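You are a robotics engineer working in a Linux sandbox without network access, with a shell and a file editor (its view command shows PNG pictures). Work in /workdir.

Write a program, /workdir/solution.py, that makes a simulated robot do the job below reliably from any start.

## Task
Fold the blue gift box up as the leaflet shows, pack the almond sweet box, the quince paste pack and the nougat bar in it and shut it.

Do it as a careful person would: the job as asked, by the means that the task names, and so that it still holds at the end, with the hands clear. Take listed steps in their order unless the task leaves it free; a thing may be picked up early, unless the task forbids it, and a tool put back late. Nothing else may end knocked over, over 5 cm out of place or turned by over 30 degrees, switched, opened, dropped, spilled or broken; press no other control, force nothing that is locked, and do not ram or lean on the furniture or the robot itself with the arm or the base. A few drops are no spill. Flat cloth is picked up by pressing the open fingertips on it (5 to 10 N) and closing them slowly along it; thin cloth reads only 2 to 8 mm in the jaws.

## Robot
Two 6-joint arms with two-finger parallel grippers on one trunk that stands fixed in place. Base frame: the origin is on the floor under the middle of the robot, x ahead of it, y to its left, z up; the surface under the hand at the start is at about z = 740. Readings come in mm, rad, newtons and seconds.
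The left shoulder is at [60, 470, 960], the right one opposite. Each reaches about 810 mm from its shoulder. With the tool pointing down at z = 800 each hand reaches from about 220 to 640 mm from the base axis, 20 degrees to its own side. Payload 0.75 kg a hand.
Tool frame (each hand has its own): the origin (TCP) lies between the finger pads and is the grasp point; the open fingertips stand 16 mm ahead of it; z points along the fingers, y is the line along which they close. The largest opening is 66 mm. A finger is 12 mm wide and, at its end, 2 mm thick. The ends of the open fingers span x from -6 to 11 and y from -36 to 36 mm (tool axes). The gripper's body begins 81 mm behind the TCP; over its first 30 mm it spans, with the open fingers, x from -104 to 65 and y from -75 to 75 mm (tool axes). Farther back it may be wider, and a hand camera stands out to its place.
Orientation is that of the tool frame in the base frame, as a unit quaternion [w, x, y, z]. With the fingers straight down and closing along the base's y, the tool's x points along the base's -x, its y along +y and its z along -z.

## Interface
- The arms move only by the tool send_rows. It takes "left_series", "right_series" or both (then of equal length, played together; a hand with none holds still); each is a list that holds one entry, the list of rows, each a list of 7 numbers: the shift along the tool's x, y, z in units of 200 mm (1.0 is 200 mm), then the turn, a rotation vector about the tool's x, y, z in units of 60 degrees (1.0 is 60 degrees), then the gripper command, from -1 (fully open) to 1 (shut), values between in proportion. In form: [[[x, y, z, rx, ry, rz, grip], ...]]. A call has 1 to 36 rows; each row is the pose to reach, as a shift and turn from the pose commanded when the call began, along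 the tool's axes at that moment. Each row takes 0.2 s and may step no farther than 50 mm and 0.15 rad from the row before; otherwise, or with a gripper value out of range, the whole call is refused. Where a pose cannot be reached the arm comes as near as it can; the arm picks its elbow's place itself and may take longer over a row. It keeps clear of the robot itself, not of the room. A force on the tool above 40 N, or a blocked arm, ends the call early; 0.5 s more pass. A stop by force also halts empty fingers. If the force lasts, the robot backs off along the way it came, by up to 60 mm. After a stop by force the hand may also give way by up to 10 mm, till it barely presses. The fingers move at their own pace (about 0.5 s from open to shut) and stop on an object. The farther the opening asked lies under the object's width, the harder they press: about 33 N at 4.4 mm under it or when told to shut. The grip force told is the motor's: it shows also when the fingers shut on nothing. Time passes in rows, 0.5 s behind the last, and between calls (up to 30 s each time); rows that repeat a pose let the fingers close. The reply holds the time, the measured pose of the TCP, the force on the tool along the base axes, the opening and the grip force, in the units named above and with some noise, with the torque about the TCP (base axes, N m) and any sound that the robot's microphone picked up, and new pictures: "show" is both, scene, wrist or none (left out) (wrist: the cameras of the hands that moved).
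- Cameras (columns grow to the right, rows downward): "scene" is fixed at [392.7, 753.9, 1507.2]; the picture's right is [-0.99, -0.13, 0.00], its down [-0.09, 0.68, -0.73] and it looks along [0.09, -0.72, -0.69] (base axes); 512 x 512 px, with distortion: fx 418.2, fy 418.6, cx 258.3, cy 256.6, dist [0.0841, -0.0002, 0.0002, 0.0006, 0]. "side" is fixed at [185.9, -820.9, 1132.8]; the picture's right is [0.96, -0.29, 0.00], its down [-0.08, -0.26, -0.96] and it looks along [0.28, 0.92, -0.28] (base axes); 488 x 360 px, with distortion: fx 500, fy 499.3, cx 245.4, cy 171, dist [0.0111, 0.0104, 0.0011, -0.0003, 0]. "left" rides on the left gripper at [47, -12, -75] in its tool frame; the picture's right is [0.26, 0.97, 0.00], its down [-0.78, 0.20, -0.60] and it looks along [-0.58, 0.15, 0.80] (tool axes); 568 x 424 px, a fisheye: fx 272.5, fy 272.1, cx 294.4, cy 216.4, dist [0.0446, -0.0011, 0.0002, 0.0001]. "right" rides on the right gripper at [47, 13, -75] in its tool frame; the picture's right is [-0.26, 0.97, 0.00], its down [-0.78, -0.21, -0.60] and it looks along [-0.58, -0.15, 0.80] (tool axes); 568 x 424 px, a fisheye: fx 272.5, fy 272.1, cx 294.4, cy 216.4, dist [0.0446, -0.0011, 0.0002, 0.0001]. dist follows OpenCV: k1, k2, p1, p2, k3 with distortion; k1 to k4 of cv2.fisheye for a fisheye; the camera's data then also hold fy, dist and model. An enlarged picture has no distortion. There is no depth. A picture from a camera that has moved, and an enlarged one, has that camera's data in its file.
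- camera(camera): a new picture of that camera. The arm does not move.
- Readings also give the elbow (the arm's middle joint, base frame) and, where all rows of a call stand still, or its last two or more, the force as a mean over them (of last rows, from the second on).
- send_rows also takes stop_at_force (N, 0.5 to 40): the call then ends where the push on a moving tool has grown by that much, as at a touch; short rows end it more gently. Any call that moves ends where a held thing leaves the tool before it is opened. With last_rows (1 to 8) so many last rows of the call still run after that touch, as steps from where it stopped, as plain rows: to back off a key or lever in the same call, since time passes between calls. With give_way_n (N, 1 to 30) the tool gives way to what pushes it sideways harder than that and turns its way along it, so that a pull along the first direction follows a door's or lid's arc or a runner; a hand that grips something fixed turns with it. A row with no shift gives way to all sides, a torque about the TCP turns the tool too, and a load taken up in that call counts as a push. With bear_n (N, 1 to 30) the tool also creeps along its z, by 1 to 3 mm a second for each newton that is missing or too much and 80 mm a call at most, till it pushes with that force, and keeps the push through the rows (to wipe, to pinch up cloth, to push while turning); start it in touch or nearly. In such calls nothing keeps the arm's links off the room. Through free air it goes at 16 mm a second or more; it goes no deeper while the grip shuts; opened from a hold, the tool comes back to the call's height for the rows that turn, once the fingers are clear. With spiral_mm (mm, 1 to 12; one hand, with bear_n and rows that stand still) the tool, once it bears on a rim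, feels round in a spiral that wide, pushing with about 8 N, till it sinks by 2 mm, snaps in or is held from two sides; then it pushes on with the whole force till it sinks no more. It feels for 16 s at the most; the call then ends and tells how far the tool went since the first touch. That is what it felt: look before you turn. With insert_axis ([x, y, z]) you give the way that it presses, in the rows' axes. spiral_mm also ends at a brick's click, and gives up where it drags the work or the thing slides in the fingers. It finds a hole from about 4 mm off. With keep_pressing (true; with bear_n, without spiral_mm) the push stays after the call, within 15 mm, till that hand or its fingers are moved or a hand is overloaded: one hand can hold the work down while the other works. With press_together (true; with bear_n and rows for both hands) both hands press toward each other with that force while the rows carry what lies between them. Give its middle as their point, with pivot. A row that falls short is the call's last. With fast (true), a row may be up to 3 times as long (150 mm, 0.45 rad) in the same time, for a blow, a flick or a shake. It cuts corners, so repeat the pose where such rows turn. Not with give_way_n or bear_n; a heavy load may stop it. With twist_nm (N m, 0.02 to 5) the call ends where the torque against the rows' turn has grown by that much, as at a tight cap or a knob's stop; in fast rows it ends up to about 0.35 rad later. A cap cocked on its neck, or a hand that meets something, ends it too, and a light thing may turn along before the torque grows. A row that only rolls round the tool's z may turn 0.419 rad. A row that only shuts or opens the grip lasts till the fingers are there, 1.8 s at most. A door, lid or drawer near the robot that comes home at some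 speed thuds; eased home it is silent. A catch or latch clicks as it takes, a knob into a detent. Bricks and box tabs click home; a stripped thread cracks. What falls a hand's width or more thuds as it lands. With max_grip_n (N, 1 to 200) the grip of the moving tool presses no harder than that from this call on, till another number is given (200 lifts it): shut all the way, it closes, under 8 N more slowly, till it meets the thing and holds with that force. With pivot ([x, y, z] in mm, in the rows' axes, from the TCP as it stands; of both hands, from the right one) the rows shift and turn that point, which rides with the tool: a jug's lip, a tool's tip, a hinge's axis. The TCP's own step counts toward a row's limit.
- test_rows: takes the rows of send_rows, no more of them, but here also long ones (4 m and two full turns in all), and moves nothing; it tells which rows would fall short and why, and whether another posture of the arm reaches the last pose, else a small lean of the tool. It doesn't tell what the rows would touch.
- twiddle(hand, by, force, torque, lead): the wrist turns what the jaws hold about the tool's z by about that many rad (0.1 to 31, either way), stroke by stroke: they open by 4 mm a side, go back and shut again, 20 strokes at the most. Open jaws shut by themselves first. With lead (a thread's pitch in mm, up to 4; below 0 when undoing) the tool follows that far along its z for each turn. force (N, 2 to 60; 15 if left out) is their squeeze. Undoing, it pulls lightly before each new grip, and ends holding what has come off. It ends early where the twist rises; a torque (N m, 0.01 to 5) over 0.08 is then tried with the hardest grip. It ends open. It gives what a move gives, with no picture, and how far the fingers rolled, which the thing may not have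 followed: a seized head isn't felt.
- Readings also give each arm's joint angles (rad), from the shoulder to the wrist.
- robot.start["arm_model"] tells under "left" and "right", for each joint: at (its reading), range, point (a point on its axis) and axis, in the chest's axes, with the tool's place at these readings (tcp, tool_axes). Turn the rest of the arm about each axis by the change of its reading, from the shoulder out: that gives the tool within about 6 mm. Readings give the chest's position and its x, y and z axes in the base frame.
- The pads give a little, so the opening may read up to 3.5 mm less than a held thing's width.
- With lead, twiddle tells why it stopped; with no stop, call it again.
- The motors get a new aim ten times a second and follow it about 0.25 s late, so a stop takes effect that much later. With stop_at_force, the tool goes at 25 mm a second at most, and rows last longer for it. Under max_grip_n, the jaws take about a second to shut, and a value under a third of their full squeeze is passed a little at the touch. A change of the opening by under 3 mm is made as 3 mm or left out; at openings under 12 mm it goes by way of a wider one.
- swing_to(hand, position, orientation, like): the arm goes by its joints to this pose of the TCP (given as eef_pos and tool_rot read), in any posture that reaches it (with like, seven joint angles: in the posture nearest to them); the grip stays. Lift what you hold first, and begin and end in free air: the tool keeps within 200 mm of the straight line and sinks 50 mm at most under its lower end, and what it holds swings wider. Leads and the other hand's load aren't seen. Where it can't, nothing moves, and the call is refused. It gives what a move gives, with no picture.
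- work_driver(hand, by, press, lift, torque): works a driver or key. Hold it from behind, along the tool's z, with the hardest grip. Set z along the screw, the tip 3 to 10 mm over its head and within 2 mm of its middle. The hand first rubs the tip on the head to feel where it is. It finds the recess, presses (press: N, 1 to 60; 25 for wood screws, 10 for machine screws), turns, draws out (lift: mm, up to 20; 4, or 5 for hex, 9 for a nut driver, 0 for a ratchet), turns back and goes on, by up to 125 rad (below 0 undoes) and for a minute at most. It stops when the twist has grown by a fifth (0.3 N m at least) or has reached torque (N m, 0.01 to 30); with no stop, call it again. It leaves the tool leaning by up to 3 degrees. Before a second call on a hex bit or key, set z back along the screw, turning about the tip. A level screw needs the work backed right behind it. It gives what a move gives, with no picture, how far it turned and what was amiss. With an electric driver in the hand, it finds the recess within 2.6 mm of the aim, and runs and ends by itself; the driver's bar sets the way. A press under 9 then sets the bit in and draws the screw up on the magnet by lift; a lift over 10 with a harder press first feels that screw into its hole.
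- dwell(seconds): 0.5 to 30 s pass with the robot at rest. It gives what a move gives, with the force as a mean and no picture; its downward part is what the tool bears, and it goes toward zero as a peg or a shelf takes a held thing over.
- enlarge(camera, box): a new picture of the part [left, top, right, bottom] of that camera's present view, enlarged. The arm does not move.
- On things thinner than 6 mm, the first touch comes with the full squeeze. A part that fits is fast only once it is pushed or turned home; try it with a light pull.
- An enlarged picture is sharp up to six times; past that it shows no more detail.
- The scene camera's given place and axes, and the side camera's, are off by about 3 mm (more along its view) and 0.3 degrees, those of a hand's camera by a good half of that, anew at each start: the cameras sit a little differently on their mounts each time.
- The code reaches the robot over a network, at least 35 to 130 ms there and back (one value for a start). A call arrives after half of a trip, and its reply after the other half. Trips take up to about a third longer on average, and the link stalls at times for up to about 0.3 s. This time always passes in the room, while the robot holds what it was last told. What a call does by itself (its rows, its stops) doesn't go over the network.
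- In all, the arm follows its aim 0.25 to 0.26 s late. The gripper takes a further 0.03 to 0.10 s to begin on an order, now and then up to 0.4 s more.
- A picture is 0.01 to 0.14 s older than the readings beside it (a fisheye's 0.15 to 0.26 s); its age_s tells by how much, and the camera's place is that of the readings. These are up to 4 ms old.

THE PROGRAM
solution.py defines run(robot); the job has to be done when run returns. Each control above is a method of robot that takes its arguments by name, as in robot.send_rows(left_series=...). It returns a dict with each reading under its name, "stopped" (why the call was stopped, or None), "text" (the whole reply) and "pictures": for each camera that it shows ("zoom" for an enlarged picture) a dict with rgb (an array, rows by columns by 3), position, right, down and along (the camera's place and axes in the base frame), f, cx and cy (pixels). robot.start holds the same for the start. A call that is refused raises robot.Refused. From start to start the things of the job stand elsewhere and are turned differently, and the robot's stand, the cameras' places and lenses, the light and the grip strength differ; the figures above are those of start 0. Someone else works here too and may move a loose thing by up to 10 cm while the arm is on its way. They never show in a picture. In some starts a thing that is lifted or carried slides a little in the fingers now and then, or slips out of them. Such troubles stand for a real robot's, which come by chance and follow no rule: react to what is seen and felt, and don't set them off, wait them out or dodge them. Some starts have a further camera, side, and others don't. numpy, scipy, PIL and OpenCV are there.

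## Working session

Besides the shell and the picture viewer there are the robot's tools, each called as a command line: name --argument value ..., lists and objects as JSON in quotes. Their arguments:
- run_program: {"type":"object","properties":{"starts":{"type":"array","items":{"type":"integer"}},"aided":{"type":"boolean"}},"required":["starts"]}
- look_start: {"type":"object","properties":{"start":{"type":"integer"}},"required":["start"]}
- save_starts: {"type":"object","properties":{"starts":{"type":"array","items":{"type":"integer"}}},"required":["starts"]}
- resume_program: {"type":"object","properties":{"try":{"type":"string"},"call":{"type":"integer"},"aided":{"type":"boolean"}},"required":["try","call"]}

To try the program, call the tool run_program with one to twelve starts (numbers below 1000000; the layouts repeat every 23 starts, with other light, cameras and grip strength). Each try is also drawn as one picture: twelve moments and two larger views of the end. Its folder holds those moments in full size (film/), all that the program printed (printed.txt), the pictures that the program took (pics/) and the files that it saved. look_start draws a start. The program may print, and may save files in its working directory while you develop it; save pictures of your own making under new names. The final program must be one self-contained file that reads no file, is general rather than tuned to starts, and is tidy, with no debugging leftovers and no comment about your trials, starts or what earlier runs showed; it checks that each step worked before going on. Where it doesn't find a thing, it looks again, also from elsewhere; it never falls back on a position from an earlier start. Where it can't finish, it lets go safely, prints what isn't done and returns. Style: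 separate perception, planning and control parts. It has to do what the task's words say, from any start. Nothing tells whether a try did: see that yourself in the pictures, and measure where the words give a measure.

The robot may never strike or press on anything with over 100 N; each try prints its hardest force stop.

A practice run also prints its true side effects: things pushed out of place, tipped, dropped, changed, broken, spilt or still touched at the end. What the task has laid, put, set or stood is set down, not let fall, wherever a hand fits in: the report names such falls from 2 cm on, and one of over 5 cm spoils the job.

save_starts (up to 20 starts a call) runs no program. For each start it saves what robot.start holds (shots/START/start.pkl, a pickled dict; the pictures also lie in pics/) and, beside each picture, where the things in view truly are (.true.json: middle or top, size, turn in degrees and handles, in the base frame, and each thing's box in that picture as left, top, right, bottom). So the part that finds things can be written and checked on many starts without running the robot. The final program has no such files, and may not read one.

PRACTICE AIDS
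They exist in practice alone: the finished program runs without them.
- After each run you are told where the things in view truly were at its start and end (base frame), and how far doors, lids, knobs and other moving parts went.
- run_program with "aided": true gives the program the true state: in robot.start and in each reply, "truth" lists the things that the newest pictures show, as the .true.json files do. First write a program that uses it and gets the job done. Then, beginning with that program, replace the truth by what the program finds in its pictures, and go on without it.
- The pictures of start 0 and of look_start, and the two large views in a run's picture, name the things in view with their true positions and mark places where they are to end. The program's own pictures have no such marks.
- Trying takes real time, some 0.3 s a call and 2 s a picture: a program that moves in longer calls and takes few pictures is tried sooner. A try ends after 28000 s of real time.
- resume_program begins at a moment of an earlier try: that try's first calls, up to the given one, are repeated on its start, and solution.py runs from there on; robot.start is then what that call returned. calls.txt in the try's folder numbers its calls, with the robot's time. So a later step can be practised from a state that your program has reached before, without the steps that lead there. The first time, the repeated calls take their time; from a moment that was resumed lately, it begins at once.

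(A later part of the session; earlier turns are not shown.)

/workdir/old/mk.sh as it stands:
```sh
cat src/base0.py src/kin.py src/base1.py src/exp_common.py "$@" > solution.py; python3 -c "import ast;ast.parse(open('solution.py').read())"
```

```bash
cd /workdir; for k in 9 10 7 12; do echo == $k; ls runs/072_start$k | head -30; tail -n 25 runs/072_start$k/log.txt; done
```

```text
== 9
calls.txt
film
film.png
glance_0054.pkl
glance_0073.pkl
log.txt
look_0051.pkl
look_0070.pkl
look_0089.pkl
pics
printed.txt
solution.py
state_0051.pkl
state_0070.pkl
state_0089.pkl
trace.txt
views 13 [3.7 2.2 1.9 2.8 1.4 2.5 1.5 4.1 5.3 3.7 2.3 5.9 3.9] [326.9  50.5] 23.6
#51 328,51,24 0.98 G [-5.  -0.3 -0.4] e(0 -0 -0) 
== 0 t=98
#70 348,147,2 0.98  e(-1 0 0) 
#89 349,148,2 0.98  e(-2 1 0) LI=22
TROUBLE the left arm does not reach where it has to go
== 10
calls.txt
film
film.png
glance_0054.pkl
glance_0073.pkl
glance_0092.pkl
glance_0110.pkl
log.txt
look_0051.pkl
look_0070.pkl
look_0089.pkl
look_0107.pkl
look_0125.pkl
pics
printed.txt
solution.py
state_0051.pkl
state_0070.pkl
state_0089.pkl
state_0107.pkl
state_0125.pkl
trace.txt
views 13 [4.  2.4 3.  3.7 1.3 2.6 3.2 1.8 1.4 4.4 3.1 4.4 2.5] [306.8 184.2] 23.1
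#51 307,184,23 0.98 G [3.3 0.7 0.4] e(0 0 -0) 
== 0 t=95
#70 329,229,7 0.99  e(-1 -1 -0) 
#89 346,234,0 0.99  e(-0 -1 -1) 
#107 346,234,0 0.99  e(-0 -1 0) LI=22
#125 342,233,1 0.99  e(-1 -1 -0) RI=22
f.pry(name))
    ~~~~~~~~~^^^^^^^^^^^^^^^^^^^^^^^^^^^^^^^^^^^^^^^^^^^
  File "solution.py", line 2011, in bend
    self.attempt(f"fold the panel '{name}'", station, step, lambda: self.angles[name] > least)
    ~~~~~~~~~~~~^^^^^^^^^^^^^^^^^^^^^^^^^^^^^^^^^^^^^^^^^^^^^^^^^^^^^^^^^^^^^^^^^^^^^^^^^^^^^^
  File "solution.py", line 2000, in attempt
    self.bring(station)
    ~~~~~~~~~~^^^^^^^^^
  File "solution.py", line 1570, in bring
    self.drag(places)
    ~~~~~~~~~^^^^^^^^
  File "solution.py", line 1528, in drag
    spots = drag_spots((self.left.chain, self.right.chain), way, self.angles)
  File "solution.py", line 1133, in drag_spots
    rights = [(-46, -73), (-5, -110), (35, -135)] + [(0, -185)] * (angles["right inner"] < 5)
                                                    ~~~~~~~~~~~~^~~~~~~~~~~~~~~~~~~~~~~~~~~~~
TypeError: can't multiply sequence by non-int of type 'numpy.bool'

== 7
calls.txt
film
film.png
glance_0054.pkl
glance_0073.pkl
glance_0091.pkl
log.txt
look_0051.pkl
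look_0070.pkl
look_0088.pkl
look_0108.pkl
pics
printed.txt
solution.py
state_0051.pkl
state_0070.pkl
state_0088.pkl
state_0108.pkl
trace.txt
views 12 [4.2 3.3 1.1 3.7 1.8 1.6 1.8 3.3 3.4 2.3 4.6 3.3] [400.2 240.7] 11.5
#51 400,241,12 0.99 G [1.6 6.9 0.7] e(-0 0 -0) 
== 0 t=97
#70 352,252,3 0.99  e(-1 -0 -0) 
#88 352,253,3 0.99  e(0 -0 -0) LI=22
#108 351,252,3 0.99  e(-0 0 -0) RI=22
f.pry(name))
    ~~~~~~~~~^^^^^^^^^^^^^^^^^^^^^^^^^^^^^^^^^^^^^^^^^^^
  File "solution.py", line 2011, in bend
    self.attempt(f"fold the panel '{name}'", station, step, lambda: self.angles[name] > least)
    ~~~~~~~~~~~~^^^^^^^^^^^^^^^^^^^^^^^^^^^^^^^^^^^^^^^^^^^^^^^^^^^^^^^^^^^^^^^^^^^^^^^^^^^^^^
  File "solution.py", line 2000, in attempt
    self.bring(station)
    ~~~~~~~~~~^^^^^^^^^
  File "solution.py", line 1570, in bring
    self.drag(places)
    ~~~~~~~~~^^^^^^^^
  File "solution.py", line 1528, in drag
    spots = drag_spots((self.left.chain, self.right.chain), way, self.angles)
  File "solution.py", line 1133, in drag_spots
    rights = [(-46, -73), (-5, -110), (35, -135)] + [(0, -185)] * (angles["right inner"] < 5)
                                                    ~~~~~~~~~~~~^~~~~~~~~~~~~~~~~~~~~~~~~~~~~
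TypeError: can't multiply sequence by non-int of type 'numpy.bool'

== 12
calls.txt
film
film.png
glance_0054.pkl
glance_0073.pkl
glance_0093.pkl
log.txt
look_0051.pkl
look_0070.pkl
look_0090.pkl
look_0109.pkl
pics
printed.txt
solution.py
state_0051.pkl
state_0070.pkl
state_0090.pkl
state_0109.pkl
trace.txt
views 13 [3.6 1.  1.2 1.6 1.4 1.  1.7 2.  0.3 1.8 2.1 1.5 1.6] [405.9 134.4] 19.2
#51 406,135,19 0.98 G [ 4.2 -0.2  0. ] e(0 -0 0) 
== 0 t=97
#70 347,183,2 0.98  e(-0 -0 -0) 
#90 347,184,2 0.98  e(-1 -0 -0) LI=22
#109 346,184,2 0.98  e(-1 0 -0) RI=22
f.pry(name))
    ~~~~~~~~~^^^^^^^^^^^^^^^^^^^^^^^^^^^^^^^^^^^^^^^^^^^
  File "solution.py", line 2011, in bend
    self.attempt(f"fold the panel '{name}'", station, step, lambda: self.angles[name] > least)
    ~~~~~~~~~~~~^^^^^^^^^^^^^^^^^^^^^^^^^^^^^^^^^^^^^^^^^^^^^^^^^^^^^^^^^^^^^^^^^^^^^^^^^^^^^^
  File "solution.py", line 2000, in attempt
    self.bring(station)
    ~~~~~~~~~~^^^^^^^^^
  File "solution.py", line 1570, in bring
    self.drag(places)
    ~~~~~~~~~^^^^^^^^
  File "solution.py", line 1528, in drag
    spots = drag_spots((self.left.chain, self.right.chain), way, self.angles)
  File "solution.py", line 1133, in drag_spots
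    rights = [(-46, -73), (-5, -110), (35, -135)] + [(0, -185)] * (angles["right inner"] < 5)
                                                    ~~~~~~~~~~~~^~~~~~~~~~~~~~~~~~~~~~~~~~~~~
TypeError: can't multiply sequence by non-int of type 'numpy.bool'
```

```bash
cd /workdir; wc -l src/*.py; cat src/dev.py; cat x/f1.py; cat mk.sh
```

```text
   305 src/arm.py
   137 src/dev.py
   192 src/geo.py
   116 src/item.py
   527 src/job.py
   387 src/plan.py
   189 src/see.py
   183 src/track.py
   202 src/work.py
  2238 total


# ================================================================ DEV
import pickle, base64, time, traceback
np.set_printoptions(precision=1, suppress=True, linewidth=200)
import builtins, os
def print(*a,**k):
    if os.getcwd()=='/tmp/dry' or os.getcwd()=='/workdir': return builtins.print(*a,**k)
    with open('log.txt','a') as f: builtins.print(*a,**k,file=f)
def note(*a): print(*[round(float(x),1) if isinstance(x,(float,np.floating)) else x for x in a])
class Proxy:
    def __init__(s, r, n=0): s.r=r; s.n=n; s.start=r.start; s.Refused=r.Refused; s.last=r.start; s.trace=False; s.job=None
    def __getattr__(s, k):
        f=getattr(s.r,k)
        def g(**kw):
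            s.n+=1; out=f(**kw)
            if 'truth' in out: s.last=out
            for l in out['text'].split('\n'):
                if any(w in l.lower() for w in('sound','click','heard','thud','short','buckl')): print('   !',s.n,l[:90])
            if out.get('stopped') and 'left the tool' not in out['stopped']: print('   stop',s.n,out['stopped'][11:75])
            return out
        return g
def short(n): return ''.join(w[0] for w in n.split()).upper() if ' ' in n else n
TN={'front wall':'front','back wall':'back','wall top':'rim','outer wall':'outer','inner wall':'inner','lid wing':'wing','tuck flap':'tuck'}
def truth_angles(j):
    o={}
    for t in j.robot.last.get('truth',[]):
        if 'now' in t:
            n=t['name'].replace('blue gift box ','')
            for a,b in TN.items(): n=n.replace(a,b)
            o[n]=t['now']
    return o
def truth_box(j):
    T={t['name']:t for t in j.robot.last.get('truth',[])}; t=T.get('blue gift box')
    if t is None: return None,0
    ax=[(np.degrees(np.arctan2(T[k]['axis'][1],T[k]['axis'][0]))+d) for k,d in(('blue gift box front wall',-90),('blue gift box back wall',90),('blue gift box left outer wall',0)) if k in T]
    y=t['yaw']+90; y=y+np.mean([wrap(a-y) for a in ax]) if ax else y
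    return on_table(t['centre'][0],t['centre'][1],y),t['tilt']
def sync(j):
    B,_=truth_box(j); j.box=j.G@B; j.angles.update({k:v for k,v in truth_angles(j).items() if k in PANELS})
TITEMS={}
def true_item(j,name):
    name=name.split()[0]
    for t in j.robot.last.get('truth',[]):
        if t['name'].startswith(name): TITEMS[name]=t
    t=TITEMS.get(name) or {'almond':dict(centre=[588,-241,761],size=[80,45,18],yaw=-126),'quince':dict(centre=[520,-186,761],size=[70,40,18],yaw=-135),'nougat':dict(centre=[457,-137,762],size=[95,30,20],yaw=-125)}[name]
    return j.G@frame(pos=[0,0,t['centre'][2]-t['size'][2]/2-740])@on_table(*t['centre'][:2],t['yaw']),t['size']
def items(j):
    B=truth_box(j)[0]
    if B is not None: print('   items',[(t['name'][0],*apply(inv(B),t['centre']).round().tolist(),round(wrap(2*(t['yaw']-yaw_of(B)))/2),t['tilt']) for t in j.robot.last.get('truth',[]) if t['name'][:6] in('almond','quince','nougat')])
SEEN={}
def say(j,arm,tag='',across=0):
    B,tilt=truth_box(j); A=truth_angles(j); d=inv(j.box)@getattr(j,'G',np.eye(4))@B if B is not None else np.eye(4)
    print(f'#{j.robot.n}',tag,arm.name[0],apply(inv(j.box)@arm.pose,[0,across*arm.side*arm.gap/2,TIP]),'F',(j.box[:3,:3].T@arm.force).round(0).astype(int),'g%.0f/%.1f'%(arm.gap,j.readings[arm.name+'_grasp_force']),
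          'dB',np.r_[d[:2,3],yaw_of(d)].round(0).astype(int),'t%.0f'%tilt if tilt else '',' '.join(f'{short(k)}={v:.0f}' for k,v in sorted(A.items()) if abs(v-SEEN.get(k,0))>1.5))
    SEEN.update({k:v for k,v in A.items() if abs(v-SEEN.get(k,0))>1.5})
def save(j,name):
    st={k:v for k,v in j.__dict__.items() if k not in('link','left','right','holder','pictures')}; st['holder']=j.holder and j.holder.name
    arms={a.name:{k:v for k,v in a.__dict__.items() if k not in('link','readings','chain','other')} for a in(j.left,j.right)}
    R=j.link.robot; start={k:R.start[k] for k in('arm_model','chest position')}; start['pictures']={h:{**R.start['pictures'][h],'rgb':np.zeros((424,568,0))} for h in HANDS}
    st['clicks']=j.link.clicks
    pickle.dump((R.n,st,arms,start,{k:v for k,v in j.link.readings.items() if k not in('pictures','truth','text')}),open(f'state_{name}.pkl','wb'))
def shot(j,cam='side',c=(0,0,50),r=170):
    d=j.cams.get(cam) or j.cams['scene']; cam=cam if cam in j.cams else 'scene'; p=Picture(d); x,y=p.project(apply(j.box,c)); k=p.focal[0]*r/np.linalg.norm(apply(j.box,c)-p.pose[:3,3]); w,h=p.size
    j.robot.enlarge(camera=cam,box=[int(max(0,x-k)),int(max(0,y-k*h/w)),int(min(w,x+k)),int(min(h,y+k*h/w))])
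import sys
_move=Arm.move; TRACE=set(); TSEEN={}
def move(self,goals,*a,**k):
    try: return _move(self,goals,*a,**k)
    finally:
        f=sys._getframe(1)
        while f.f_code.co_name in('through','lead_lid','straddle','bear','approach','lift_off'): f=f.f_back
        if f.f_code.co_name not in('fly','settle','press_again') and os.getcwd()!='/tmp/dry':
            j=JOB; B,tilt=truth_box(j); A=truth_angles(j); d=inv(j.box)@j.G@B if B is not None else np.eye(4); ch={k:v for k,v in A.items() if abs(v-TSEEN.get(k,0))>1.5}; TSEEN.update(ch)
            with open('trace.txt','a') as o: builtins.print(f'#{j.robot.n} {f.f_code.co_name}:{f.f_lineno-f.f_code.co_firstlineno}',self.name[0],apply(inv(j.box)@self.pose,[TIP_MIDDLE,0,TIP]).round(0).astype(int),'e',(j.box[:3,:3].T@(self.pose-self.goal)[:3,3]).round(0).astype(int),'F',(j.box[:3,:3].T@self.force).round(0).astype(int),'g%.0f/%.1f'%(self.gap,self.squeeze),'dB',np.r_[d[:2,3],yaw_of(d)].round(0).astype(int),'t%.0f'%tilt if tilt else '',' '.join(f'{short(k)}={v:.0f}' for k,v in sorted(ch.items())),file=o)
Arm.move=move
def trace(*n): pass
def packed_pic(p): return {**p.__dict__,'rgb':cv2.imencode('.png',p.rgb)[1].tobytes()}
def true_items(j): return {t['name']:(j.G@frame(pos=[0,0,t['centre'][2]-t['size'][2]/2-740])@on_table(*t['centre'][:2],t['yaw']),t['tilt']) for t in j.robot.last.get('truth',[]) if t['name'] in ITEMS}
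def record(j,kind,pics,**more):
    B,tilt=truth_box(j); pickle.dump(dict(pics=[packed_pic(p) for p in pics],box=None if B is None else j.G@B,known=truth_angles(j),items=true_items(j),**more),open(f'{kind}_{j.robot.n:04d}.pkl','wb'))
Hands.robot=property(lambda s:s.link.robot); Hands.readings=property(lambda s:s.link.readings); Hands.G=np.eye(4)
_track=track_box; LAST={}
def track_box(views,box,angles,free,before,held):
    out=_track(views,box,angles,free,before,held); LAST.update(views=views,args=(box,dict(angles),free,before,held),out=(out[0],dict(out[1]),out[2])); return out
_view=Hands.view
def view(j,arm,hidden=()):
    v=_view(j,arm,hidden); v.hidden=[*arm.other.bodies(),*[apply(j.box@p,item_corners(n,3)) for n,p in j.contents.items()],*hidden]; LAST['view']=v; TRUE.update(truth_angles(j)); return v
Hands.view=view; TRUE={}; FALLBACK=False
_look=Hands.look
def look(j):
    t=time.process_time(); TRUE.clear(); LAST.pop('out',None)
    try: _look(j)
    except Trouble:
        if not(FALLBACK and TRUE): raise
    B,tilt=truth_box(j); b,a,s=LAST['out']; free=LAST['args'][2]; txt=''
    if B is not None:
        if not hasattr(j,'gauged'): j.G=b@inv(B); j.gauged=True; txt='G %s'%np.r_[(b-B)[:2,3],yaw_of(j.G)]
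        e=inv(j.G@B)@b; txt+=' e(%.0f %.0f %.0f)'%(*e[:2,3],yaw_of(e)); A={k:v for k,v in TRUE.items() if k in PANELS}
        def err(k):
            if k.endswith('inner'): r=k[:-5]+'rim'; return a[k]+a[r]-A[k]-A.get(r,a[r])
            return 0 if k.endswith('rim') or k in j.locked else a[k]-A[k]
        txt+=' t%.0f'%tilt if tilt else ''
        txt+=' '+' '.join(f'{short(k)}={v:.0f}'+(f'({err(k):+.0f})' if abs(err(k))>4 else '') for k,v in sorted(A.items()) if abs(v-SEEN.get(k,0))>4 or abs(err(k))>7); SEEN.update({k:v for k,v in A.items() if abs(v-SEEN.get(k,0))>4})
        if FALLBACK and(apart(j.G@B,b)>7 or max(abs(err(k)) for k in A)>18 or s<.7):
            txt+=' SYNC'; j.box=j.G@B; j.angles.update(A); j.seen=dict(j.angles)
    else: txt=' '.join(f'{short(k)}={a[k]:.0f}' for k in LAST['args'][3])
    record(j,'look',[v.picture for v in LAST['views']],hidden=[v.hidden for v in LAST['views']],args=LAST['args'],out=LAST['out'],true=dict(TRUE)); save(j,'%04d'%j.robot.n)
    print(f'#{j.robot.n} {b[0,3]:.0f},{b[1,3]:.0f},{yaw_of(b):.0f} {s:.2f}'+('x%d'%len(LAST['views']) if len(LAST['views'])>2 else ''),txt)
Hands.look=look
_glance=Hands.glance
def glance(j,arm,hidden=()):
    LAST.pop('view',None)
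    try: _glance(j,arm,hidden)
    finally:
        if 'view' in LAST:
            v=LAST['view']; s,area=v.agreement(j.box,j.angles); record(j,'glance',[v.picture],hidden=[v.hidden],args=(j.box,dict(j.angles)))
            if s<.88: print('   glance %.2f %d'%(s,area))
Hands.glance=glance
def begin(robot):
    if STATE is None:
        j=Job(Proxy(robot)); j.cams={k:{**v,'rgb':np.zeros(v['rgb'].shape[:2]+(0,))} for k,v in robot.start['pictures'].items() if k in('scene','side')}; j.stage=0; return j
    n,st,arms,start,rd=pickle.loads(base64.b64decode(STATE)); p=Proxy(robot,n); p.start={**rd,**robot.start,**start}
    j=Job(p); j.link.clicks=st.pop('clicks'); j.__dict__.update(st); j.holder=j.holder and getattr(j,j.holder)
    for h in arms: getattr(j,h).__dict__.update(arms[h])
    SEEN.update(j.angles)
    return j
def stages(j,upto=99):
    for i,(what,stage) in enumerate(j.stages()):
        if j.stage<=i<upto: j.stage=i; stage(); j.stage=i+1; print('==',i,'t=%.0f'%j.readings['time_s'])
def run(robot):
    global JOB
    j=JOB=begin(robot)
    try: experiment(j)
    except Trouble as e: print('TROUBLE',e)
    except Exception: print(traceback.format_exc()[-900:])
    if os.path.exists('log.txt'): builtins.print('stage',j.stage,[l[:80] for l in open('log.txt').read().splitlines() if l.startswith(('TROUBLE','Trace','Trying'))][-2:])
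_alook=Arm.look
def alook(a):
    p=_alook(a)
    if a.name=='right' and JOB.stage==5: record(JOB,'item',[p])
    return p
Arm.look=alook
_pack=Steps.pack
def pack(j,name): _pack(j,name); items(j)
Steps.pack=pack
def experiment(j):
    trace('shut_lid')
    try: stages(j); j.clear_hands()
    except (Trouble,Mishap) as e: print('TROUBLE',e); j.give_up()
    shot(j,'scene',r=130)
#!/bin/sh
# mk.sh experiment.py [state.pkl]
cd /workdir; cat src/geo.py src/see.py src/track.py src/item.py src/arm.py src/plan.py src/work.py src/job.py src/dev.py > solution.py
if [ -n "$2" ]; then echo "STATE='$(base64 -w0 $2)'" >> solution.py; python3 -c "import pickle,sys;print('resume call',pickle.load(open('$2','rb'))[0])"; else echo "STATE=None" >> solution.py; fi
cat $1 >> solution.py; python3 -m py_compile solution.py
```

```bash
cd /workdir; cat src/plan.py
```

```text
# ---------------------------------------------------------------- planning
# Hand poses are worked out in the box frame for the left hand, and mirrored for the right.
MIRROR = np.diag([1.0, -1.0, 1.0, 1.0])


def for_hand(hand, pose):
    return pose if hand == "left" else MIRROR @ pose @ MIRROR


def tool_at(tip, z, y, across=0.0):
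    """The pose with the fingers' ends at tip, or the point that far along the tool's y from them."""
    axes = aim(z, y)
    return frame(axes, np.asarray(tip, float) - axes @ [0, across, TIP])


def touching(spot, z, y):
    """The pose of shut fingers whose lowest corner is at spot."""
    axes = aim(z, y)
    corner = [TIP_MIDDLE - 6 * np.clip(5 * axes[2, 0], -1, 1), -1.5 * np.clip(5 * axes[2, 1], -1, 1), TIP]
    return frame(axes, np.asarray(spot, float) - axes @ corner)


def leaning(out, back=0.0):
    """The way the fingers point when the hand leans outwards, and towards the lid."""
    return unit([-np.tan(np.radians(back)), -np.tan(np.radians(out)), -1])


def rolled(out, back, roll):
    """Tool axes for a leaning hand; roll 0 closes across the box, its camera on the near side."""
    return aim(leaning(out, back), [-sd(roll), cd(roll), 0])


def viewing(axes, target, distance):
    """The pose with these tool axes from which the camera sees target clear of the fingers."""
    return frame(axes, np.asarray(target, float) - axes @ (distance * unit([-0.36, 0.1, 0.93]) + [47, -12, -75]))


def parked(hand):
    return for_hand(hand, frame(rolled(0, 0, 0), [300, 400, 1040]))


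# (lean outwards, lean away from the robot, roll, distance) of the views that calibrate a hand.
SURVEY = {"left": [(0, 0, 0, 300), (35, 0, 0, 210), (30, 20, -50, 220), (0, -25, -90, 210),
                   (0, -20, 20, 220), (40, 0, 90, 230), (10, -10, 110, 200)],
          "right": [(30, 0, 0, 260), (45, 0, 10, 210), (40, 10, -50, 230), (15, -20, -90, 210),
                    (30, -25, 20, 220), (45, 0, 90, 230), (30, -15, 95, 210)]}


def survey_view(hand, index, box):
    y = np.clip(box[1, 3] + 20, 140, 220) if hand == "left" else -np.clip(box[1, 3] - 80, 20, 110)
    *axes, distance = SURVEY[hand][index]
    return for_hand(hand, viewing(rolled(*axes), [380, y, TABLE_Z], distance))


def box_views(chain, other, box, angles):
    """Poses from which the left hand sees the whole box, clear of the other hand at its pose."""
    points = box_points(box, angles)
    middle = (points.min(0) + points.max(0)) / 2
    distance = 150 + 0.72 * np.linalg.norm(points - middle, axis=1).max()
    for out, back, roll in ((0, 0, 0), (38, 0, 0), (5, 10, -75), (25, -15, 60)):
        options = [viewing(rolled(out + more, back + away, roll), middle, distance)
                   for away in (0, 10, 20, -12) for more in (0, 10, 20)]
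        yield max(options, key=lambda pose: min(ease(chain, pose), room(pose, other) / 4, 10))


def stations_for(blank):
    """Where the box has to stand for each part of the work, as (x, y, yaw), after the places on the way there.

    Edges are pried up against the table. That is sure to reach as far to the left as the blank did,
    and to be free as far to the right.
    """
    left = box_points(blank, {})[:, 1].max()
    flaps, ends = np.clip(left - 170, 155, 255), np.clip(left - 215, 108, 166)
    return {"flaps": [(345, flaps, 0)],
            "ends": [(345, flaps, 30), (380, ends, 90)],
            "back": [(385, 105, 90)],
            "right": [(368, 218, 158)],
            "left": [(410, 225, 150), (425, 215, 90), (410, 190, 30), (400, 135, -14)],
            "packing": [(335, 110, 50)],
            "lid": [(340, 104, -12)]}


# Points over the part of the table where the board with the sweets stands.
BOARD_SIDE = np.array([(x, y, TABLE_Z + 35) for x in range(280, 640, 30) for y in range(-400, 30, 30)])


def way_to(station, box):
    *via, goal = station
    yaw = wrap(yaw_of(box) - 70) + 70
    return [on_table(*place) for place in via if (yaw - place[2]) * (place[2] - goal[2]) > 0] + [on_table(*goal)]


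def crease(name, angles, along):
    """A frame on a panel's crease: x the way the unfolded panel lies, z its parent's inner side."""
    parent, point, axis, _ = PANELS[name]
    return fold(angles)[parent] @ frame(np.column_stack([np.cross(EZ, axis), -axis, EZ]), point + along * np.abs(axis))


# For the panels that are pried up: the place along the crease, the panel's length, and which finger is outside.
PRYING = {"left inner": (0, 62, 1), "right inner": (0, 62, -1), "front": (30, 62.8, -1), "tuck": (0, 56.4, 1)}


def prying(name, wide, angle, gap):
    """Jaws that were opened so wide across a panel, tilted about the inner finger's end."""
    along, length, flip = PRYING[name]
    foot = np.array([length + 4.5 - wide, 0, CARD / 2])
    upright = tool_at(foot, -EZ, flip * EX, -flip * gap / 2) @ frame(pos=[-TIP_MIDDLE, 0, 0])
    return crease(name, {}, along) @ turn(-EY, angle, foot) @ upright


def lifting(radius, angle, lean, gap=FULL_GAP, flip=1):
    """In a crease frame: the outer finger's end under the panel, which stands at that angle."""
    tip = radius * np.array([cd(angle), 0, sd(angle)]) + CARD / 2 * np.array([sd(angle), 0, -cd(angle)])
    pose = tool_at(tip, [-sd(lean), 0, -cd(lean)], flip * np.array([cd(lean), 0, -sd(lean)]), flip * gap / 2)
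    return pose @ frame(pos=[6 * np.clip(5 * pose[2, 0], -1, 1) - TIP_MIDDLE, 0, 0])


def raised(pose, by):
    return frame(pos=by * EZ) @ pose


def drawn_back(pose, by):
    return pose @ frame(pos=-by * EZ)


def pressing(spot, lean, towards, roll):
    """Shut fingers on spot, the hand leaning towards one azimuth and its camera at another."""
    z = -np.array([sd(lean) * cd(towards), sd(lean) * sd(towards), cd(lean)])
    return touching(spot, z, np.cross(z, [cd(roll), sd(roll), 0]))


def dragging(chain, spot):
    """Shut fingers on a spot of the table, leaning towards their shoulder the more the farther it is."""
    x, y, _ = chain.points[0] - spot
    azimuth = np.degrees(np.arctan2(y, x))
    return pressing(spot, np.interp(np.hypot(x, y), [330, 480, 730], [0, 8, 46]), azimuth, azimuth)


def drag_spots(chains, way, angles):
    """Where the left and the right fingertips stand on the flat blank to slide it along a way."""
    def merit(spots):
        poses = [[dragging(chain, spot) for chain, spot in zip(chains, apply(place, spots))]
                 for place in way[::4] + way[-1:]]
        return min(min(*map(ease, chains, pair), room(*pair) / 4) for pair in poses)

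    rights = [(-46, -73), (-5, -110), (35, -135)] + [(0, -185)] * (angles["right inner"] < 5)
    return max((np.array([(*left, CARD), (*right, CARD)]) for left in ((112, 74), (170, 90)) for right in rights),
               key=merit)


def place_from(spots, points):
    """The blank's place when two spots of it are at these points."""
    (x0, y0, _), (x1, y1, _) = spots[0] - spots[1], points[0] - points[1]
    turned = turn(EZ, np.degrees(np.arctan2(y1, x1) - np.arctan2(y0, x0)))
    return levelled(frame(pos=np.mean(points, 0) - apply(turned, spots.mean(0))) @ turned)


def gripping(name, angles, spot, along, flip=1):
    """The jaws on both faces of a panel: their ends at spot of the blank, pointing along it."""
    pose = tool_at([*spot, CARD / 2], [*along, 0], flip * EZ) @ frame(pos=[-TIP_MIDDLE, 0, 0])
    return fold(angles)[name] @ pose


def lid_grip(back, slope, depth=90):
    return gripping("lid", {"back": back, "lid": slope - back}, (120 + depth, 0), (-1, 0), -1)


def under_tuck(tuck, depth, gap):
    """Open jaws, the lower finger so far under the tuck flap of the slightly lifted lid."""
    grip = gripping("tuck", {"back": 12, "lid": 13, "tuck": tuck}, (286.4 - depth, 0), (-1, 0), -1)
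    return grip @ frame(pos=[0, 1.5 - gap / 2, 0])


def sweep(*keys, step=7):
    """Values from the first tuple through the others, none changing by more than step."""
    keys = np.array(keys, float).reshape(len(keys), -1)
    parts = [np.linspace(a, b, int(np.abs(b - a).max() / step) + 2)[1:] for a, b in zip(keys, keys[1:])]
    return np.squeeze(np.vstack(parts), axis=1) if keys.shape[1] == 1 else np.vstack(parts)


# Balls (x, y, z, radius in the tool frame) that cover a hand with its jaws at any opening.
HAND_BALLS = np.array([(2, y, 6, 14) for y in (-30, -10, 10, 30)] + [(0, y, -40, 34) for y in (-34, 0, 34)]
                      + [(0, y, -84, 28) for y in (-58, -20, 20, 58)] + [(46, 0, -84, 28), (-98, 0, -112, 40)]
                      + [(0, 0, z, 40) for z in (-130, -170, -210)], float)


def room(pose, other):
    """The distance between two hands."""
    a, b, radii = apply(pose, HAND_BALLS[:, :3]), apply(other, HAND_BALLS[:, :3]), HAND_BALLS[:, 3]
    return (np.linalg.norm(a[:, None] - b, axis=2) - radii[:, None] - radii).min()


def box_points(box, angles):
    """Points along the edges of all panels."""
    folded = fold(angles)
    return np.vstack([apply(box @ folded[name], [[*p, 0] for p, _ in edge_points(outline, 16)])
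                      for name, (_, _, _, outline) in PANELS.items()])


def headroom(pose, obstacles, margin=18):
    """The least height of the TCP, over that place and with those axes, at which the hand is clear."""
    balls, radii = apply(pose, HAND_BALLS[:, :3]), HAND_BALLS[:, 3:] + margin
    spare = radii ** 2 - ((balls[:, None, :2] - obstacles[:, :2]) ** 2).sum(2)
    tops = np.where(spare > 0, obstacles[:, 2] + np.sqrt(np.abs(spare)), TABLE_Z + radii)
    return pose[2, 3] + (tops - balls[:, 2:]).max()


def arched(way, obstacles):
    """The way, raised where it has to be, so that it rises once and comes down once."""
    need = np.array([max(pose[2, 3], headroom(pose, obstacles)) for pose in way])
    need = np.maximum(need, np.maximum(np.r_[need[1:], 0], np.r_[0, need[:-1]]) - 15)
    heights = np.minimum(np.maximum.accumulate(need), np.maximum.accumulate(need[::-1])[::-1])
    return [raised(pose, height - pose[2, 3]) for pose, height in zip(way, heights)]


def at_side(side, pose):
    """In the box frame: a pose that is given in a side wall's crease frame."""
    return for_hand(side, crease("left outer", {}, -5) @ pose)


def astride(side, x, z, lean, gap):
    """Open jaws across a side wall, the outer finger's end at (x, z) of its crease frame.

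    On the left side the wrist's range asks for the hand turned half round. It then has to lean
    away from the lid as it comes upright.
    """
    pose = tool_at([x, 0, z], [-sd(lean), 0, -cd(lean)], [-cd(lean), 0, sd(lean)], -gap / 2)
    if side == "left":
        tilt = np.interp(lean, [15, 50], [22, 0])
        pose = frame(pos=-0.55 * tilt * EY) @ pose @ turn(EZ, 180) @ turn(EY, -tilt, TIP * EZ)
    return at_side(side, pose @ frame(pos=[-TIP_MIDDLE, 0, 0]))


def under_flap(side, outer, rim, inner, depth, lean, gap):
    """The outer finger's end under the inner wall, so far from its edge."""
    folded = fold({"left outer": outer, "left rim": rim, "left inner": inner})["left inner"]
    x, _, z = apply(inv(crease("left outer", {}, 0)) @ folded, [0, 220 - depth, 0])
    return astride(side, x, z, lean, gap)


# For each ear, keys of: its angle, the place of the touch (out from the crease, height on the wall),
# the hand's lean (outwards, towards the front), its roll and its opening. A high touch would tip
# the wall inwards until the ear jams on the card below. The back ears differ in the way the hand
# rolls to clear the lid, for the sake of the wrist's range.
BACK_EAR = [(-62, 60, 5, 50, -3, 0, 66), (-54, 50, 5, 51, -3, 0, 66), (-40, 46, 5, 51, -4, 0, 66), (0, 46, 5, 48, -8, 0, 66), (30, 44, 9, 41, -2, 0, 46)]
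FRONT_EAR = [(-62, 50, 5, 45, 10, 0, 60), (-40, 45, 5, 45, 10, 0, 56), (0, 46, 5, 45, 10, 0, 40),
             (30, 44, 8, 42, 5, 0, 34), (60, 41, 16, 42, 2, 0, 28), (85, 40, 19, 42, 0, 0, 22),
             (105, 40, 18, 45, -5, 0, 0), (150, 40, 18, 48, -12, 0, 0)]
EAR_PUSH = {"right front": FRONT_EAR, "left front": FRONT_EAR,
            "right back": BACK_EAR + [(60, 40, 17, 42, 5, 0, 30), (85, 39, 21, 42, 15, 0, 20),
                                      (105, 38, 20, 38, 26, 20, 0), (150, 39, 18, 30, 25, 90, 0)],
            "left back": BACK_EAR + [(60, 40, 17, 42, 5, -5, 30), (85, 39, 21, 43, 15, -25, 16),
                                     (105, 38, 20, 44, 21, -45, 0), (150, 39, 18, 44, 24, -55, 0)]}


def behind_ear(side, wall, wall_angle, angle):
    """The pose and opening with one fingertip low on the outer face of an ear at that angle."""
    name, end, keys = f"left {wall} ear", 1 if wall == "back" else -1, np.array(EAR_PUSH[f"{side} {wall}"])
    radius, height, out, forward, roll, gap = (np.interp(angle, keys[:, 0], column) for column in keys.T[1:])
    ear, z = fold({wall: wall_angle, name: angle})[name], leaning(out, -forward)
    axes = aim(z, np.cross(z, EY)) @ rot_of(np.radians(roll) * EZ)
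    towards = ear[:3, 2] @ axes - np.interp(angle, [20, 70], [1, 0]) * axes[2]
    corner = [TIP_MIDDLE + np.clip(18 * towards[0], -6, 6), end * np.sign(axes[0, 1]) * gap / 2, TIP]
    return for_hand(side, frame(axes, apply(ear, [end * (56.5 + height), 85 + radius, 0]) - axes @ corner)), gap


def butting(side, x, z, lean, roll=None):
    """Shut fingers with the middle of their flat ends at (x, z) of a side wall's crease frame,
    the ends lying across the crease."""
    roll = np.interp(lean, [20, 60], [-20, 0]) if roll is None else roll
    pose = tool_at([x, 0, z], [-sd(lean), 0, -cd(lean)], -EY) @ turn(EZ, roll)
    return at_side(side, pose @ frame(pos=[-TIP_MIDDLE, 0, 0]))


def front_grip(hand, v=-22):
    """The jaws on the front wall from above, the hand leaning to its own side."""
    return for_hand(hand, tool_at([-56.5, v, 43], leaning(33), -EX) @ frame(pos=[-TIP_MIDDLE, 0, 0]))


def side_grip():
    """The jaws on the finished right wall, from above."""
    return for_hand("right", tool_at([-5, 85, 30], -EZ, -EY) @ frame(pos=[-TIP_MIDDLE, 0, 0]))


def tuck_grip(lid, tuck):
    """The jaws on the left corner of the tuck flap."""
    inwards = -np.array([cd(55), sd(55)])
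    return gripping("tuck", {"back": 89, "lid": lid, "tuck": tuck}, (262.4, 49) + 16 * inwards, inwards)


def wing_grip(hand, lid, angle, rise=46):
    folded = {"back": 89, "lid": lid, "left wing": angle}
    return for_hand(hand, gripping("left wing", folded, (178, 100), (-sd(rise), -cd(rise)), -1))


def behind_wing(hand, lid, angle, radius, behind, gap, rise=26):
    """The front fingertip on the outer face of that hand's wing; the hand stands out to the side,
    so many degrees behind the lid's plane and risen along it."""
    folded = fold({"back": 89, "lid": lid, "left wing": angle})
    z = -folded["lid"][:3, :3] @ [sd(rise), cd(rise) * cd(behind), -cd(rise) * sd(behind)]
    y = -folded["lid"][:3, :3] @ [0, sd(behind), cd(behind)]
    pose = tool_at(apply(folded["left wing"], [186, 77.5 + radius, 0]), z, y, -gap / 2)
    return for_hand(hand, pose @ frame(pos=[-TIP_MIDDLE, 0, 0]))


def over_lid(spot, finger, lean, gap):
    """Open jaws over the lid's front edge, leaning to the front: the rear (1) or the front (-1)
    fingertip at spot."""
    pose = tool_at(spot, [sd(lean), 0, -cd(lean)], EX, finger * gap / 2)
    return pose @ turn(EY, np.interp(lean, [-8, 12], [-22, 0]), TIP * EZ) @ frame(pos=[-TIP_MIDDLE, 0, 0])


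def on_tuck(lid, tuck, lean, gap):
    return over_lid(apply(fold({"back": 89, "lid": lid, "tuck": tuck})["tuck"], [266, -12, 0]), -1, lean, gap)


def on_lid(lid, lean, gap):
    return over_lid(apply(fold({"back": 89, "lid": lid})["lid"], [194, -12, 0]), 1, lean, gap)


BOARD_HEIGHT = 12.0
# The parts of the table that are searched for an item, one after the other.
SEARCH = [(450, -210), (560, -210), (340, -210), (500, -30), (450, -380), (340, -40), (560, -350), (320, -340)]


def search_view(x, y):
    return for_hand("right", viewing(rolled(20 * (y > -100), 0, 0), [x, -y, TABLE_Z + 25], 280))


def item_grip(size):
    """The jaws on the long sides of an item, in its frame (under its middle, x along it)."""
    return tool_at([8, 0, size[2] - 11], [sd(24), 0, -cd(24)], EY) @ frame(pos=[-TIP_MIDDLE, 0, 0])


def ease(chain, pose):
    """How far an arm at this pose is from its limits, from a straight wrist and from its stand (degrees)."""
    q = chain.posture(pose)
    if not chain.reaches(pose, q):
        return -90
    limits = np.degrees(np.minimum(q - chain.range[:, 0], chain.range[:, 1] - q))
    stand = (apply(pose, HAND_BALLS[:, :3])[:, 0] - HAND_BALLS[:, 3]).min() - 170
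    return min(*limits, np.degrees(q[4]) - 14, stand / 2)


def picking(chain, place, size):
    """The hand's pose for an item: from one end or the other, tilted sideways as little as will do."""
    def merit(option):
        tilt, pose = option
        return min(*(ease(chain, at) for at in (pose, raised(pose, 60), drawn_back(pose, 65))), 7) - abs(tilt) / 4

    return max(((tilt, place @ turn(EZ, end) @ turn(EX, tilt, [0, 0, size[2] - 10]) @ item_grip(size))
                for end in (0, 180) for tilt in (0, 5, -5, 10, -10, 15, -15, 22, -22)), key=merit)[1]


def item_views(chain, place, size, obstacles):
    """Poses for a close look at an item. They differ in tilt, because a glossy label may glare."""
    first = inv(place) @ drawn_back(picking(chain, place, size), 65)
    tilts = [(EX, 0), (EX, 26), (EX, -26), (first[:3, 1], 24), (first[:3, 1], -20)]
    poses = [place @ turn(axis, angle, size[2] * EZ) @ first for axis, angle in tilts]
    return [pose for pose in poses if ease(chain, pose) > -5 and headroom(pose, obstacles, 0) < pose[2, 3]]


# Where each item lies across the box, and how far over what is under it it is released.
PACKED = {"almond sweet box": (-39.5, 1.5), "quince paste pack": (42, 1.5), "nougat bar": (2.5, 5)}


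def lies_in(box, place):
    return (np.abs(apply(inv(box), place[:3, 3])[:2]) < (56, 80)).all()


def setting_down(name, held, contents):
    """The hand's pose in the box frame for releasing an item that has the pose held in the tool frame.

    Near a side wall the item is tilted, so that the fingers clear the wall.
    """
    size, (v, height) = ITEMS[name].size, PACKED[name]
    tilt = np.sign(v) * np.interp(abs(v) + size[1] / 2, [46, 64], [0, 16])
    place = frame(pos=[1, v, 0]) @ turn(EX, tilt, [0, -np.sign(v) * size[1] / 2, 0])
    usual, level = place @ item_grip(size), place @ inv(held)
    pose = blend(usual, level, min(1, 0.17 / (1e-6 + np.linalg.norm(vec_of(usual[:3, :3].T @ level[:3, :3])))))
    corners = apply(pose @ held, item_corners(name))
    floor = max([CARD] + [apply(other, item_corners(key))[:, 2].max() for key, other in contents.items()
                          if key != name and abs(other[1, 3] - v) < (size[1] + ITEMS[key].size[1]) / 2 - 4])
    shift = apply(place, item_corners(name)).mean(0) - corners.mean(0)
    return frame(pos=[*shift[:2], floor + height - corners[:, 2].min()]) @ pose
```

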